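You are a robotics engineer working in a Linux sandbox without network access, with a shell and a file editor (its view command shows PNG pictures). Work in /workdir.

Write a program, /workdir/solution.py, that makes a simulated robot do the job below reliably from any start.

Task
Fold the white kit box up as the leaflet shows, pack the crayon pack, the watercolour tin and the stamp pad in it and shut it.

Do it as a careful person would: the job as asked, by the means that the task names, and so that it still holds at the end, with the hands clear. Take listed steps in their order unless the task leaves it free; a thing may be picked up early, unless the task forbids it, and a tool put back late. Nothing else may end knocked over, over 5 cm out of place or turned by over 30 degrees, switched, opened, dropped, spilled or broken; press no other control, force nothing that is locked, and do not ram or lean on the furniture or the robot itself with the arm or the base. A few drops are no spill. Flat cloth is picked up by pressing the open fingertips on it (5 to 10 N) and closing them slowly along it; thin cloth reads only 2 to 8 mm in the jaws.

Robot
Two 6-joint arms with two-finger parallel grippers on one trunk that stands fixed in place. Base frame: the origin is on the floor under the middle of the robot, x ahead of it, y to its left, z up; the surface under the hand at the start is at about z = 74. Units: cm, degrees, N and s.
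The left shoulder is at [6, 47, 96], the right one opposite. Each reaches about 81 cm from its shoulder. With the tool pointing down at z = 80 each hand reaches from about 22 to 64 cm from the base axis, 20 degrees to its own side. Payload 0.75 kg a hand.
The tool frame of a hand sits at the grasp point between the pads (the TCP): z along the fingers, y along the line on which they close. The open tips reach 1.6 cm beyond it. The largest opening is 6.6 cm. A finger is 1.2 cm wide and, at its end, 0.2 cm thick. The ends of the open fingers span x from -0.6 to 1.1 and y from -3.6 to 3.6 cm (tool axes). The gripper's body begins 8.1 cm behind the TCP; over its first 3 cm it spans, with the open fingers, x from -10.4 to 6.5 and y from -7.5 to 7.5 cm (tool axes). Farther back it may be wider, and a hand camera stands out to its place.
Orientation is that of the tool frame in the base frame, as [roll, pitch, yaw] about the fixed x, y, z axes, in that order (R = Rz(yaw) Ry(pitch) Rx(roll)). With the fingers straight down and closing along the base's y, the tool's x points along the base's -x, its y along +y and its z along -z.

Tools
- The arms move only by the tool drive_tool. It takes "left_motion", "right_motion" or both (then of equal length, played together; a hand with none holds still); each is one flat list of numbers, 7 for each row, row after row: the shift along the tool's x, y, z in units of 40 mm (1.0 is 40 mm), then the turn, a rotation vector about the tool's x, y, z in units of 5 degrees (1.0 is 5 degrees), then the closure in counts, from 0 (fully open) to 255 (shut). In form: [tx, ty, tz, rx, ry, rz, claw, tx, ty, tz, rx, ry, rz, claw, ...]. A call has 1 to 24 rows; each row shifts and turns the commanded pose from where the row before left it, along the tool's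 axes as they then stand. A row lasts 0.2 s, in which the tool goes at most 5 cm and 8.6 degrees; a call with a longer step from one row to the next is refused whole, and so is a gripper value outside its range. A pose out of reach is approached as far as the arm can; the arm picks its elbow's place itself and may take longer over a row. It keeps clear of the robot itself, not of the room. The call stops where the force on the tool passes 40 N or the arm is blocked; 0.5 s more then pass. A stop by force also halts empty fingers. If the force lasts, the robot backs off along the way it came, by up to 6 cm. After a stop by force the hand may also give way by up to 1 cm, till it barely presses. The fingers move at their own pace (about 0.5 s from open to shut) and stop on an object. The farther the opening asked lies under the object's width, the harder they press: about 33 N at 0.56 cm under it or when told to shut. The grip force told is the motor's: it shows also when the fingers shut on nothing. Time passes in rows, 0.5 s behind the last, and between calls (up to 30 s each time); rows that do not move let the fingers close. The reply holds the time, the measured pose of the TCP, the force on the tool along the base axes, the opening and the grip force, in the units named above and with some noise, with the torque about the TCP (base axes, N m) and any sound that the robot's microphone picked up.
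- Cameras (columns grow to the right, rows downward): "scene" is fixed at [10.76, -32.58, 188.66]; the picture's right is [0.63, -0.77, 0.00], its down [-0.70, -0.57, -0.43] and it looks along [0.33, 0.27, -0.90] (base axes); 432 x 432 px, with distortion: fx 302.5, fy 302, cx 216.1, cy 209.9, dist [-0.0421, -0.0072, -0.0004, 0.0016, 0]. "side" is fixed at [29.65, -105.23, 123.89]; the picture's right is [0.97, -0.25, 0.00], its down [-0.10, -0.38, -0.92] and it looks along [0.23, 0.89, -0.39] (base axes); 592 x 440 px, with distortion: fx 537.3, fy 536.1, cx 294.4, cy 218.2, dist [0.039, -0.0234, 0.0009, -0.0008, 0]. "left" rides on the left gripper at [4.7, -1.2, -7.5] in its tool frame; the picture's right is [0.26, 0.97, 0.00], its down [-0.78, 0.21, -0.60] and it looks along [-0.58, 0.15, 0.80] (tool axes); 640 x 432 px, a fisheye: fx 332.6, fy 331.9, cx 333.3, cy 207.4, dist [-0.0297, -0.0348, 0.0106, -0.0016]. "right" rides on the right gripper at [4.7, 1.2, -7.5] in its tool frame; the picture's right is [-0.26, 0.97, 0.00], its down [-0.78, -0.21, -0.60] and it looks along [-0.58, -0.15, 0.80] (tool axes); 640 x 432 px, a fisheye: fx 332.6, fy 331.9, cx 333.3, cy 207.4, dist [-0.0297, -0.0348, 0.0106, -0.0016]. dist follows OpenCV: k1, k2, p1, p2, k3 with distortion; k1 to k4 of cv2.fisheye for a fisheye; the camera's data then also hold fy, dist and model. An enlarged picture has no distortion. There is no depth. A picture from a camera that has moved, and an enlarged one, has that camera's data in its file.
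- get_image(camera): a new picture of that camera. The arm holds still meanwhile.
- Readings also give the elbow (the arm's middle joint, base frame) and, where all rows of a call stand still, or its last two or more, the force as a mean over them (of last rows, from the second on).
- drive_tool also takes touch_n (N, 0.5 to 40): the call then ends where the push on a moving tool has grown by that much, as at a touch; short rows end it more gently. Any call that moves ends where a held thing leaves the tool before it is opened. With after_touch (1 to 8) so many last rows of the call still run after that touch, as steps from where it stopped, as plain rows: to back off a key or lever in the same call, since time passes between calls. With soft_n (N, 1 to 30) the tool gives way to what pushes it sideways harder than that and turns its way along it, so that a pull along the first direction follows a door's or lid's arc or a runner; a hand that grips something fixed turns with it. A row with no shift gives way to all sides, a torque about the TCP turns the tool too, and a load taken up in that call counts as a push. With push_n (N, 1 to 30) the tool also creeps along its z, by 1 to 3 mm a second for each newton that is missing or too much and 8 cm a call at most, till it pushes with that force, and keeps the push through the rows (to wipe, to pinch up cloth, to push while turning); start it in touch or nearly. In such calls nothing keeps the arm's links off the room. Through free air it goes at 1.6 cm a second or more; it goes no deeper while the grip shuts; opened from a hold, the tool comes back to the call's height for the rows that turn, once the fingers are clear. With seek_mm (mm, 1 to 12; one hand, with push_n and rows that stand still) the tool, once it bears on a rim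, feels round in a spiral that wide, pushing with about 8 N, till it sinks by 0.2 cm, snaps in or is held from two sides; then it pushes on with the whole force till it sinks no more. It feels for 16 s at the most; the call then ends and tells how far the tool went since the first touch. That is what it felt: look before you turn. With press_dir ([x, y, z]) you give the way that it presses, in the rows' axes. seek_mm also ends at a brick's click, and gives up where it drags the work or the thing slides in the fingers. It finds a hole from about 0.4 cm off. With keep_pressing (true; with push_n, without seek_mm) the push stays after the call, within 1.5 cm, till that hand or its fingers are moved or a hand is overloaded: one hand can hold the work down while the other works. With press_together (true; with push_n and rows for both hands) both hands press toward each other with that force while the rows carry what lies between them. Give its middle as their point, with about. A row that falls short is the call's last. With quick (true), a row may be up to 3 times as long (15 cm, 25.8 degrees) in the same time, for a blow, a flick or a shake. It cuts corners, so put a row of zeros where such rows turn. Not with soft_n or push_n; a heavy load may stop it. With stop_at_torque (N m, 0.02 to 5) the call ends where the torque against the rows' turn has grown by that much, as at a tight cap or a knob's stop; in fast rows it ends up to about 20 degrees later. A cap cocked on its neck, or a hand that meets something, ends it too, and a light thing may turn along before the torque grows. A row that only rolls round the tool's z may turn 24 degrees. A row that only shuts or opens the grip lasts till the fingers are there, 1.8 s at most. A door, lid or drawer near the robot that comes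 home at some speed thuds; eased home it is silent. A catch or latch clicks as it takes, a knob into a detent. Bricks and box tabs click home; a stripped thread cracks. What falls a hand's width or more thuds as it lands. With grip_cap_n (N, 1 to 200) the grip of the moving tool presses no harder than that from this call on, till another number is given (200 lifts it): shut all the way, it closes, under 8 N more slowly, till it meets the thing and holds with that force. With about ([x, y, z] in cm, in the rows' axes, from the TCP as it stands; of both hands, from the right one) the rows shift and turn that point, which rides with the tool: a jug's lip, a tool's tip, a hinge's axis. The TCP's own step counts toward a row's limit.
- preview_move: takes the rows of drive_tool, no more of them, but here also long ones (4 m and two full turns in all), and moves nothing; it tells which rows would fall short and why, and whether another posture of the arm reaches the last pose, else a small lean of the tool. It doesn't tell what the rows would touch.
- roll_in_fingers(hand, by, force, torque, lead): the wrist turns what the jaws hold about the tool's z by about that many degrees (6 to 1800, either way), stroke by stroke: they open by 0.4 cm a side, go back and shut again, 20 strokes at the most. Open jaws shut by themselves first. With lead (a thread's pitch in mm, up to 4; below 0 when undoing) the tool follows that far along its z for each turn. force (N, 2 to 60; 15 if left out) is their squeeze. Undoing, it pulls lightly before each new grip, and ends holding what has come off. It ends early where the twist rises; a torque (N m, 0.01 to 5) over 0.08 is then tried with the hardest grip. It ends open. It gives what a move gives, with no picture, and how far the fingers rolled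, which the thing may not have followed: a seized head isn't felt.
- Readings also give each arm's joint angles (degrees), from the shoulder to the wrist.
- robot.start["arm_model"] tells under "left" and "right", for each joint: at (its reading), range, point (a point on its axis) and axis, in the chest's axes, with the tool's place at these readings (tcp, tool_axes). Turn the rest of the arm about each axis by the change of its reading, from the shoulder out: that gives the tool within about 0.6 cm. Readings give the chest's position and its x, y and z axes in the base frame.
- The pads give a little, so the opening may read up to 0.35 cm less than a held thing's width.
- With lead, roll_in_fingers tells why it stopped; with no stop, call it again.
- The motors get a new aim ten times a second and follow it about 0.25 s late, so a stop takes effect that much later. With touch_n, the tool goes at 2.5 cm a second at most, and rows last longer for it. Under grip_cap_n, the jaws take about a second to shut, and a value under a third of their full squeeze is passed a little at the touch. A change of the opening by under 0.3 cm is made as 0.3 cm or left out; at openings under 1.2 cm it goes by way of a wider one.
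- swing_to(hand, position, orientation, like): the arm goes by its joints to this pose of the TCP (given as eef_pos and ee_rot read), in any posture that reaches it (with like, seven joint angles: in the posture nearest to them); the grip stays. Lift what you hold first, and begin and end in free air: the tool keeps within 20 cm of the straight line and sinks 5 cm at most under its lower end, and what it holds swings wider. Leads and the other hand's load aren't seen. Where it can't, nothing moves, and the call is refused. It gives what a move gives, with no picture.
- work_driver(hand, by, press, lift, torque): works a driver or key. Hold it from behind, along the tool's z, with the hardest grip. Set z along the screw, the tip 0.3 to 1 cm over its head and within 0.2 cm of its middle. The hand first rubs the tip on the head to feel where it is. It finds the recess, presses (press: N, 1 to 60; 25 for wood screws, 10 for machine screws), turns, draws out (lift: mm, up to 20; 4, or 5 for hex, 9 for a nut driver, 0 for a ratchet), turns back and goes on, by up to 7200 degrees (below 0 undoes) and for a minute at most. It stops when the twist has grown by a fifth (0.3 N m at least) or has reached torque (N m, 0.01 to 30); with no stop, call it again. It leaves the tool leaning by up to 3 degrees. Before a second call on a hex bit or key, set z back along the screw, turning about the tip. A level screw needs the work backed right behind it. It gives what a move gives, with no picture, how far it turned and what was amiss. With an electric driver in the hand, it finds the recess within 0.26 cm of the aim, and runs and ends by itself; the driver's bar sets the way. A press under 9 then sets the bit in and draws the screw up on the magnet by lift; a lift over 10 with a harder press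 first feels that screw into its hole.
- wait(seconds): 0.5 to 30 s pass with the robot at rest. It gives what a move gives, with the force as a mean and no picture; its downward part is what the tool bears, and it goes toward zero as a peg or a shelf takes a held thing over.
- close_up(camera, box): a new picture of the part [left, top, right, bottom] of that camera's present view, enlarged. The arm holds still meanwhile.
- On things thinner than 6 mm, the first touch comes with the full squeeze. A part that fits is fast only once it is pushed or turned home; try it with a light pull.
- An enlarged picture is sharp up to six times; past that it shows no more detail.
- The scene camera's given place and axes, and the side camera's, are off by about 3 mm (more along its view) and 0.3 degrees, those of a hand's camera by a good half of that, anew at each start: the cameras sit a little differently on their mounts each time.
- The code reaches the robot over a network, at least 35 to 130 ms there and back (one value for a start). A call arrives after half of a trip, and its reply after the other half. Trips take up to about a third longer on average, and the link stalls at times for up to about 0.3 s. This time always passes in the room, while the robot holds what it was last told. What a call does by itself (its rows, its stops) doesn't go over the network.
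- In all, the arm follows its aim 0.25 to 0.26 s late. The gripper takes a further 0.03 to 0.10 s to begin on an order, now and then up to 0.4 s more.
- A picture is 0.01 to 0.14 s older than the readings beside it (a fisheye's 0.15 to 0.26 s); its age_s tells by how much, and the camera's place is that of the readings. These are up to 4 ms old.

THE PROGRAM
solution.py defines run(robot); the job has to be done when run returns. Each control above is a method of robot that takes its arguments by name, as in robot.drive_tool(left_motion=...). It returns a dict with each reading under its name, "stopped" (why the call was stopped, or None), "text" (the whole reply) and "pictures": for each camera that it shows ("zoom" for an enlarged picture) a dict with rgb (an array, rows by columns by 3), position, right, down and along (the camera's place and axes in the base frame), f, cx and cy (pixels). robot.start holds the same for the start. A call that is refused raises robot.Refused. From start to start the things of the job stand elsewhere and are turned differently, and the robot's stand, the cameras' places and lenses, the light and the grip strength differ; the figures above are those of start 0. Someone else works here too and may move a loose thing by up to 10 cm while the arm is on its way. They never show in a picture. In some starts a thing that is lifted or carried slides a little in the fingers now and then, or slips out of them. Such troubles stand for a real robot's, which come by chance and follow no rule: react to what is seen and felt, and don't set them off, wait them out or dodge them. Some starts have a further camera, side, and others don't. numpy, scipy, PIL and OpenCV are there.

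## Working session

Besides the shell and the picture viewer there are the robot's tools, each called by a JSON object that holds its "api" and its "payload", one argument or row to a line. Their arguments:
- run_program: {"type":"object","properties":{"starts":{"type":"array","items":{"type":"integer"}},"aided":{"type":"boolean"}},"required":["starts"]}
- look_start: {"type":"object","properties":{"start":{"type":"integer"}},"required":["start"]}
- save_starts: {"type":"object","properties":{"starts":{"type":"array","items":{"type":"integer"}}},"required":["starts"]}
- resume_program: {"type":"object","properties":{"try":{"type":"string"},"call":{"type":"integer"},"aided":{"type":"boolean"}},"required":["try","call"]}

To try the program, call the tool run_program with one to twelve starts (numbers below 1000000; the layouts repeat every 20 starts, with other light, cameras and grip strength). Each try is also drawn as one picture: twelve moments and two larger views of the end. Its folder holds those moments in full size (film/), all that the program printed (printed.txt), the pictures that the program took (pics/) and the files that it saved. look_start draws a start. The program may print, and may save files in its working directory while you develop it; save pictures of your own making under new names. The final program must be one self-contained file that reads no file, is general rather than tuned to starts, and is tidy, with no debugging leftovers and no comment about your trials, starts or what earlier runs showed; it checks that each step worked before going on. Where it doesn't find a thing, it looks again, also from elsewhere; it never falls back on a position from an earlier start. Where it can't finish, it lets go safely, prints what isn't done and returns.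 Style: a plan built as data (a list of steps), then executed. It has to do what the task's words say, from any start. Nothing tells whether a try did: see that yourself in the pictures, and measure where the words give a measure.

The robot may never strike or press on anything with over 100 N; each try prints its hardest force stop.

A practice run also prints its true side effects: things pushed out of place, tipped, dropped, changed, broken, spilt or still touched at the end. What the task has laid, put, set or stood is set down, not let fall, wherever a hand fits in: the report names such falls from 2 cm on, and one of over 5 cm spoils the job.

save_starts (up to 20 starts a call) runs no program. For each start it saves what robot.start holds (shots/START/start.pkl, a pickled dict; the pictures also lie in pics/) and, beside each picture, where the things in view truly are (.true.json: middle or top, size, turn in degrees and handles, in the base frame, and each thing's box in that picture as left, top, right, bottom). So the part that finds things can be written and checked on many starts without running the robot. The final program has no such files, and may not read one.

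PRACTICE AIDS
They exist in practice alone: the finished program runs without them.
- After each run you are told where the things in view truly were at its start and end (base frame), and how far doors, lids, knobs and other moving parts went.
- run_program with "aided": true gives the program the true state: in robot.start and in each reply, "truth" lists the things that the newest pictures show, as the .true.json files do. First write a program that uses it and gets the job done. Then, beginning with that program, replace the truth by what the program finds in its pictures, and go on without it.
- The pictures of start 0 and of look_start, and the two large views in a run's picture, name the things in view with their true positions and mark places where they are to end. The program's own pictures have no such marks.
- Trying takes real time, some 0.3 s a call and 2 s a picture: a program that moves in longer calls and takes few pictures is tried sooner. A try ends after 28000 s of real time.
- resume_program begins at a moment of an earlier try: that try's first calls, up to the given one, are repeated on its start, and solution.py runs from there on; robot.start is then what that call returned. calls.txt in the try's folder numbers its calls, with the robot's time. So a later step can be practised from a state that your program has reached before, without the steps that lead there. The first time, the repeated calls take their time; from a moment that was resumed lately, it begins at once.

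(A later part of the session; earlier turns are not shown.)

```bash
    holder = fork(FLAT, Z + Y * -1, 0 * Z, roll).R
    job.hold_down(LEFT, (0, 7.8, 5.6), holder, 14)
    if job.box.angles["back"] < 30:
        raise_back(job)
    push = job.easiest(RIGHT, [pushes(1), pushes(-1)], yielding=True)
    job.approach({RIGHT: push})
    arms.go(RIGHT, *push(job.box)[1:], pace=1.2)
    box = job.see(job.box.folded(back=90, lid=55), [LEFT])
    arms.lift([LEFT], 1.0)
    arms.go(LEFT, arms.pose(LEFT).shifted(box.direction(0, 5)), tucks(roll)(box)[0])
    way = tucks(roll)(job.see(hands=[LEFT]))
    arms.settle({LEFT: way[1]})
    for pose, lid, flap in zip(way[2:], (55, 68, 74, 79, 80, 85, 91), (100, 104, 104, 99, 95, 90, 88)):
        arms.go(LEFT, pose, pace=0.7)
        job.see(job.box.folded(lid=lid, flap=flap))
    arms.go(RIGHT, arms.pose(RIGHT).shifted(job.box.direction(0, 0.5)))
    arms.bear({LEFT: 8})
    arms.wait(2)
    job.see()
    arms.go(RIGHT, arms.pose(RIGHT).backed(6))
    arms.bear({LEFT: 0})
    arms.go(LEFT, arms.pose(LEFT).backed(6))
    job.park()
    arms.wait(10)
E
python3 - <<'E'
p='/workdir/src/b_box.py'; s=open(p).read()
s=s.replace('WINGS = ["near wing", "far wing"]\n','WINGS, FRONT_EARS, BACK_EARS = ([f"near {part}", f"far {part}"] for part in ("wing", "front ear", "back ear"))\n')
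open(p,'w').write(s)
p='/workdir/src/f_plan.py'; s=open(p).read()
def sub(old,new):
    global s
    assert s.count(old)==1,(s.count(old),old)
    s=s.replace(old,new)
sub('''    return lambda job: goods in job.lying and (np.abs(job.box.local(job.lying[goods].middle)) < [5.5, 2.5, 3.6]).all()
''','''    """Whether one of the goods lies within the walls, and well under their rim."""
    return lambda job: bool(job.lying.get(goods)) and (np.abs(job.box.local(job.lying[goods].points())) < [9.6, 8.0, 4.8]).all()
''')
sub("at_least(front=85, top=70, inner=80)","at_least(front=82, top=60, inner=75)")
sub("at_least(near_back_ear=85, far_back_ear=85)","at_least(near_back_ear=84, far_back_ear=84)")
sub("at_least(back=83, lid=85, flap=78)","at_least(back=82, lid=84, flap=70)")
sub("job.carry(list(job.grips.values()), job.box","job.carry(job.box")
sub("arms.arm[hand].force = np.zeros(3)","arms.arm[hand].force = 0.0")
sub(s[s.index("    job.grips = {}\n"):],'''    sprung = {grip.panel: SET * job.box.angles[grip.panel] for grip in job.grips.values() if job.box.angles[grip.panel] > 95}
    job.box, job.grips = job.box.placed(*job.box.place).folded(sprung), {}


def carry_out(job, step):
    for attempt in range(TRIES):
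        if step.done(job):
            return True
        try:
            if step.place:
                bring(job, step.place, 2.5 if attempt else 4.5)
            step.action(job, **step.settings)
            job.see(hands=HANDS)
        except Setback as setback:
            print(f"{step.name}: {setback}")
            let_go(job)
            job.search(lambda: job.see(hands=HANDS))
    return step.done(job)


def start(job):
    job.search(lambda: job.see(lost=True))


def run(robot):
    job, remaining = Job(robot), list(PLAN)
    try:
        start(job)
        while remaining and carry_out(job, remaining[0]):
            remaining.pop(0)
    except Setback as setback:
        print(setback)
    if remaining:
        let_go(job)
        print("Not done:", "; ".join(step.name for step in remaining))
    else:
        print("The box is folded, packed and shut.")
''')
open(p,'w').write(s)

p='/workdir/dev/hook.py'; s=open(p).read()
s=s.replace("PANELS[k]","BLANK.panels[k]")
sub(s[s.index("if 'Eyes' not in globals():"):s.index("def shoot(")],"\n\n")
sub(s[s.index("def dev_see("):s.index("Job.see, Job.find = ")],'''def entry(job, **more):
    spy = job.arms.robot
    LOG.append(dict(n=spy.n, step=STATE['step'], shots=list(spy.shots), truth=dict(spy.truth), fresh=list(spy.fresh), joints={h: job.arms.read_joints(h) for h in HANDS},
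                    error={h: job.arms.arm[h].error.copy() for h in HANDS}, grips=[tuple(g) for g in job.grips.values()],
                    readings={k: v for k, v in job.arms.readings.items() if k not in ('pictures', 'truth', 'arm_model')}, **more))
    spy.shots = []


plain = lambda b: b and (b.middle, b.axes, b.angles)
SHOWN = [None]


def dev_see(job, expected=None, hands=(), lost=False):
    spy = job.arms.robot; expected = expected or job.box
    if type(spy.robot).__name__ == 'Fake':
        job.box = spy.robot.see(expected, lost, job); return job.box
    failure, before = None, freeze({k: v for k, v in vars(job.eyes).items() if k in ('errors', 'covariance', 'box', 'white')})
    try: _see(job, expected, hands, lost)
    except Setback as e: failure = e
    true = from_truth(spy.truth, spy.fresh, job.box) if spy.truth else None
    if MODE == 'truth' and true: job.box, failure = true, None
    caller = sys._getframe(1).f_code.co_name; shown = true or job.box; F = job.eyes.last[0]
    line = f'[{spy.n}] {spy.t:.0f}s {caller}: {brief(shown, SHOWN[0])}{hands_line(job, job.box)}'
    if true:
        bad = {SHORT[k]: round(job.box.angles[k] - v) for k, v in true.angles.items() if abs(job.box.angles[k] - v) > 6}
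        off, turn = job.box.middle - true.middle, angle_between(job.box.axes, true.axes)
        if bad or np.linalg.norm(off) > 0.9 or turn > 3: line += f" ## off {np.round(off, 1)} {turn:.0f}d {' '.join(f'{k}{v:+d}' for k, v in bad.items())}"
    if failure or F.found.sum() < 0.72 * F.seen.sum(): line += f" ## {'LOST' if failure else 'weak'} {F.found.sum():.0f}/{F.seen.sum():.0f}"
    print(line, flush=True); SHOWN[0] = shown
    entry(job, caller=caller, hands=list(hands), lost=lost, true=plain(true), expected=plain(expected), found=plain(job.box), eyes=before)
    if failure: raise failure
    return job.box


_find = Job.find


def goods_truth(goods, t):
    return block(goods).placed(*t['centre'][:2], t['yaw'], t['centre'][2] - goods.size[2] / 2 - TABLE - CARD / 2)


def dev_find(job, goods, expected=None, hands=(), spread=GOODS_SPREAD):
    spy = job.arms.robot
    if type(spy.robot).__name__ == 'Fake':
        job.lying[goods] = expected or goods_truth(goods, spy.robot.truth[goods.name]); return job.lying[goods]
    failure, before = None, freeze({k: v for k, v in vars(job.eyes).items() if k in ('errors', 'covariance', 'box', 'white')})
    try: _find(job, goods, expected, hands, spread)
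    except Setback as e: failure = e
    t = spy.truth.get(goods.name); true = t and goods_truth(goods, t); F = job.eyes.last[0]; got = F.state
    print(f'[{spy.n}] {spy.t:.0f}s {goods.name}: {np.round(got.middle, 1)} {got.heading:.0f} in box {np.round(job.box.local(got.middle), 1)} {F.found.sum():.0f}/{F.seen.sum():.0f} views {len(spy.shots)}', 'LOST' if failure else '',
          f'tilt {t["tilt"]} fresh {goods.name in spy.fresh} off {np.round(got.middle - true.middle, 1)} {wrap(2 * (got.heading - true.heading)) / 2:.0f}' if t else '', f'w{job.arms.width(LEFT)}', flush=True)
    entry(job, caller='find', goods=goods.name, hands=list(hands), true=plain(job.box), expected=plain(expected), found=plain(got), eyes=before)
    if failure: raise failure
    return job.lying[goods]


''')
sub(s[s.index("def freeze("):s.index("def mark(")],'''def freeze(x):
    if isinstance(x, Box): return ('Box', x.middle, x.axes, x.angles, next((tuple(g) for g in (TIN, CRAYONS, PAD) if block(g).shape is x.shape), None))
    if isinstance(x, (Pose, Grip)): return (type(x).__name__, *x)
    if isinstance(x, dict): return {(('Goods', *k) if isinstance(k, Goods) else k): freeze(v) for k, v in x.items()}
    return x.copy() if isinstance(x, np.ndarray) else x


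def thaw(x):
    if isinstance(x, tuple) and x and isinstance(x[0], str):
        if x[0] == 'Box': return Box(*x[1:4], block(Goods(*x[4])).shape if x[4] else BLANK)
        if x[0] in ('Pose', 'Goods', 'Grip'): return globals()[x[0]](*x[1:])
    if isinstance(x, dict): return {thaw(k): thaw(v) for k, v in x.items()}
    return x


''')
sub("if k != 'arms'}))))","if k not in ('arms', 'last', 'fixed')}))))")
sub("        for e in LOG: e.pop('shown', None)\n","")
open(p,'w').write(s)

p='/workdir/dev/S.py'; s=open(p).read()
s=s.replace("import itertools\n","import itertools\nEARS=FRONT_EARS+BACK_EARS; PANELS=BLANK.panels\n"); open(p,'w').write(s)
p='/workdir/dev/dry2.py'; s=open(p).read()
sub("    def put(s,h):",'''    def see(s,expected,lost,job):
        if lost: return s.box
        who=sys._getframe(2).f_code.co_name
        if who!='dry_step' or not JIT: return expected
        r=np.random.default_rng([JIT,s.n]); a=np.array(list(expected.angles.values()))
        return expected.changed(np.r_[r.normal(0,.8,2),0,0,0,r.normal(0,3),r.normal(0,4,14)*(a>6)*(np.arange(14)!=1)*(1 if a[0]<80 else np.isin(np.arange(14),[3,4,5,9,13]))])
    def put(s,h):''')
sub("class Fake:","JIT=int(os.environ.get('JIT',0))\nclass Fake:")
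sub(s[s.index("S.carry_out="):s.index("os.chdir")],'''def dry_step(job,step):
    if step.place: S.bring(job,step.place,4.5)
    step.action(job,**step.settings)
    if step.action is S.roll_over: job.box=job.box.folded(front=90,top=82,inner=97)
    job.see(); print('   ->',S.brief(job.box),round(f.r['t'])); return True
S.carry_out=dry_step
choose=S.first_easy
def told(options,ease,enough=0.6):
    options=list(options); o=choose(options,ease,enough); e=ease(o); i=[id(x) for x in options].index(id(o))
    if e<enough or (i and isinstance(o,S.Grip)): print('  CHOICE',sys._getframe(2).f_code.co_name,i,tuple(o) if isinstance(o,S.Grip) else '',round(float(e),2),'first',round(float(ease(options[0])),2))
    return o
S.first_easy=told
''')
open(p,'w').write(s)
E
./build.sh vision && time python3 dev/dry2.py 0
```

```text
== crease the inner wall as a handle
  CLOSE ['make_handle', 'dry_step'] {'left room': -0.6}
  CLOSE ['make_handle', 'dry_step'] {'left room': -0.2}
  CLOSE ['jaws', 'shut_on'] {'left room': -0.2}
   -> [39.  -2.  74.1] th 10 up [0. 0.] top=4 inner=55 47
== raise the near side wall
   -> [ 40.5 -13.   74.2] th 10 up [0. 0.] top=4 inner=55 near=82 96
== raise the far side wall
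  CLOSE ['carry', 'raise_side'] {'right ease': -0.4}
  CLOSE ['jaws', 'release'] {'right ease': -0.4}
  CLOSE ['release', 'raise_side'] {'right ease': -0.3}
   -> [36.  -4.  74.2] th 20 up [0. 0.] top=4 inner=55 near=82 far=82 162
== fold in the first two ears
  CLOSE ['carry', 'fold_ears'] {'arms': -0.1}
  CLOSE ['carry', 'fold_ears'] {'arms': -0.1}
   -> [35.5  1.5 74.1] th -16 up [0. 0.] top=4 inner=55 near=82 NBE=91 far=82 FFE=85 215
== fold in the other two ears
   -> [39.  -5.  74.1] th -24 up [0. 0.] top=4 inner=55 near=82 NFE=85 NBE=91 far=82 FFE=85 FBE=91 266
== crease the back wall
   -> [37.5 -3.  74.1] th -24 up [0. 0.] top=4 inner=52 back=13 near=82 NFE=85 NBE=91 far=82 FFE=85 FBE=91 309
== raise the front wall
  CLOSE ['carry', 'raise_front'] {'arms': -0.3}
  CLOSE ['carry', 'raise_front'] {'arms': -0.4}
   -> [38.  -2.  74.1] th 12 up [0. 0.] front=44 top=4 inner=48 back=13 near=82 NFE=85 NBE=91 far=82 FFE=85 FBE=91 344
== roll the inner wall over
Traceback (most recent call last):
  File "/workdir/solution.py", line 2076, in run
    if not carry_out(job, PLAN[number]):
           ~~~~~~~~~^^^^^^^^^^^^^^^^^^^
  File "/workdir/dev/dry2.py", line 53, in dry_step
    step.action(job,**step.settings)
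    ~~~~~~~~~~~^^^^^^^^^^^^^^^^^^^^^
  File "/workdir/solution.py", line 1536, in roll_over
    push_inner_wall(job)
    ~~~~~~~~~~~~~~~^^^^^
  File "/workdir/solution.py", line 1483, in push_inner_wall
    raise Setback("the inner wall does not go down")
sol.Setback: the inner wall does not go down
    {} 

real	0m4.508s
user	0m4.402s
sys	0m0.131s
```

```bash
cd /workdir; cat build.sh; wc -l src/*.py dev/*.py
```

```text
#!/bin/bash
# ./build.sh                 final program
# ./build.sh MODE [pics=1] [last=N] [resume=RUN:MARK] [extra=FILE]   with the development hook (MODE truth|vision)
cd /workdir; cat src/a_geometry.py src/b_box.py src/c_vision.py src/d_arms.py src/e_steps.py src/f_plan.py > solution.py
[ -z "$1" ] && exit
mode=$1; shift; pics=0; last=99; resume=; extra=
for a in "$@"; do eval "$a"; done
cat dev/hook.py >> solution.py
echo "MODE, PICTURES, LAST, RESUME = '$mode', $pics, $last, None" >> solution.py
if [ -n "$resume" ]; then r=$(ls -d /workdir/runs/${resume%%:*}* | head -1); k=${resume##*:}; [[ $k =~ ^[0-9]+$ ]] || k="'$k'"
  echo "RESUME = ('$r', $k)" >> solution.py; python3 -c "import pickle;print('$(basename $r)', 'call', pickle.load(open('$r/marks.pkl','rb'))[$k]['n'])"; fi
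[ -n "$extra" ] && cat $extra >> solution.py
true
   222 src/a_geometry.py
   170 src/b_box.py
   395 src/c_vision.py
   281 src/d_arms.py
   694 src/e_steps.py
   117 src/f_plan.py
    19 dev/S.py
    30 dev/V.py
    82 dev/box.py
    41 dev/chain.py
   266 dev/ctl.py
    33 dev/dry.py
    64 dev/dry2.py
    44 dev/ev.py
    23 dev/fitk.py
    75 dev/geo.py
   207 dev/hook.py
    21 dev/lib0.py
    51 dev/lid.py
    15 dev/mont.py
    53 dev/opt.py
    17 dev/ov.py
     8 dev/raw.py
    14 dev/rect.py
    39 dev/scan.py
   131 dev/steps.py
  3112 total
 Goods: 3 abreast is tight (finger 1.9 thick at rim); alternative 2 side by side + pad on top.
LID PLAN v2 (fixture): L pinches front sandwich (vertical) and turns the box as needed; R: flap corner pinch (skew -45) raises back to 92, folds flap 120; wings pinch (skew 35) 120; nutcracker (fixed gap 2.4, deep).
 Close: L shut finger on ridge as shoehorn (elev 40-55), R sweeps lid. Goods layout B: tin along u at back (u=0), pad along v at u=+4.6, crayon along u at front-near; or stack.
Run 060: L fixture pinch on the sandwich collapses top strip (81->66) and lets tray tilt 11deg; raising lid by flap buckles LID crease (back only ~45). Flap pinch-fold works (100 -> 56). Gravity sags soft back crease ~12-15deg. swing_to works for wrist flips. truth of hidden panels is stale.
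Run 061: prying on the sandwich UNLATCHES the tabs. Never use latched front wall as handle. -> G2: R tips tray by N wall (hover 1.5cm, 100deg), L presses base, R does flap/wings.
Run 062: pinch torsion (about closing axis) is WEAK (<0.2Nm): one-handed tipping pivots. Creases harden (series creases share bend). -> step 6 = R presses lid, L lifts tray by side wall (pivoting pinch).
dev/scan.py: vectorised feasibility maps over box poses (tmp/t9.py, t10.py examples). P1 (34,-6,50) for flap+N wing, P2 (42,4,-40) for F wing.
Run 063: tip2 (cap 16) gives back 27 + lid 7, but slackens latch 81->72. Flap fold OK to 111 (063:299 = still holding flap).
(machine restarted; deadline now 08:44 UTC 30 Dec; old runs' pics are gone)
Run 064: Nw pinch-fold 117 -> 66; nutcracker 152 -> rest only 69 (!).
Run 065: after restart the open-loop replay DIVERGED (no latch); old resume points useless. Replay of 350 calls took 15 min real.
```

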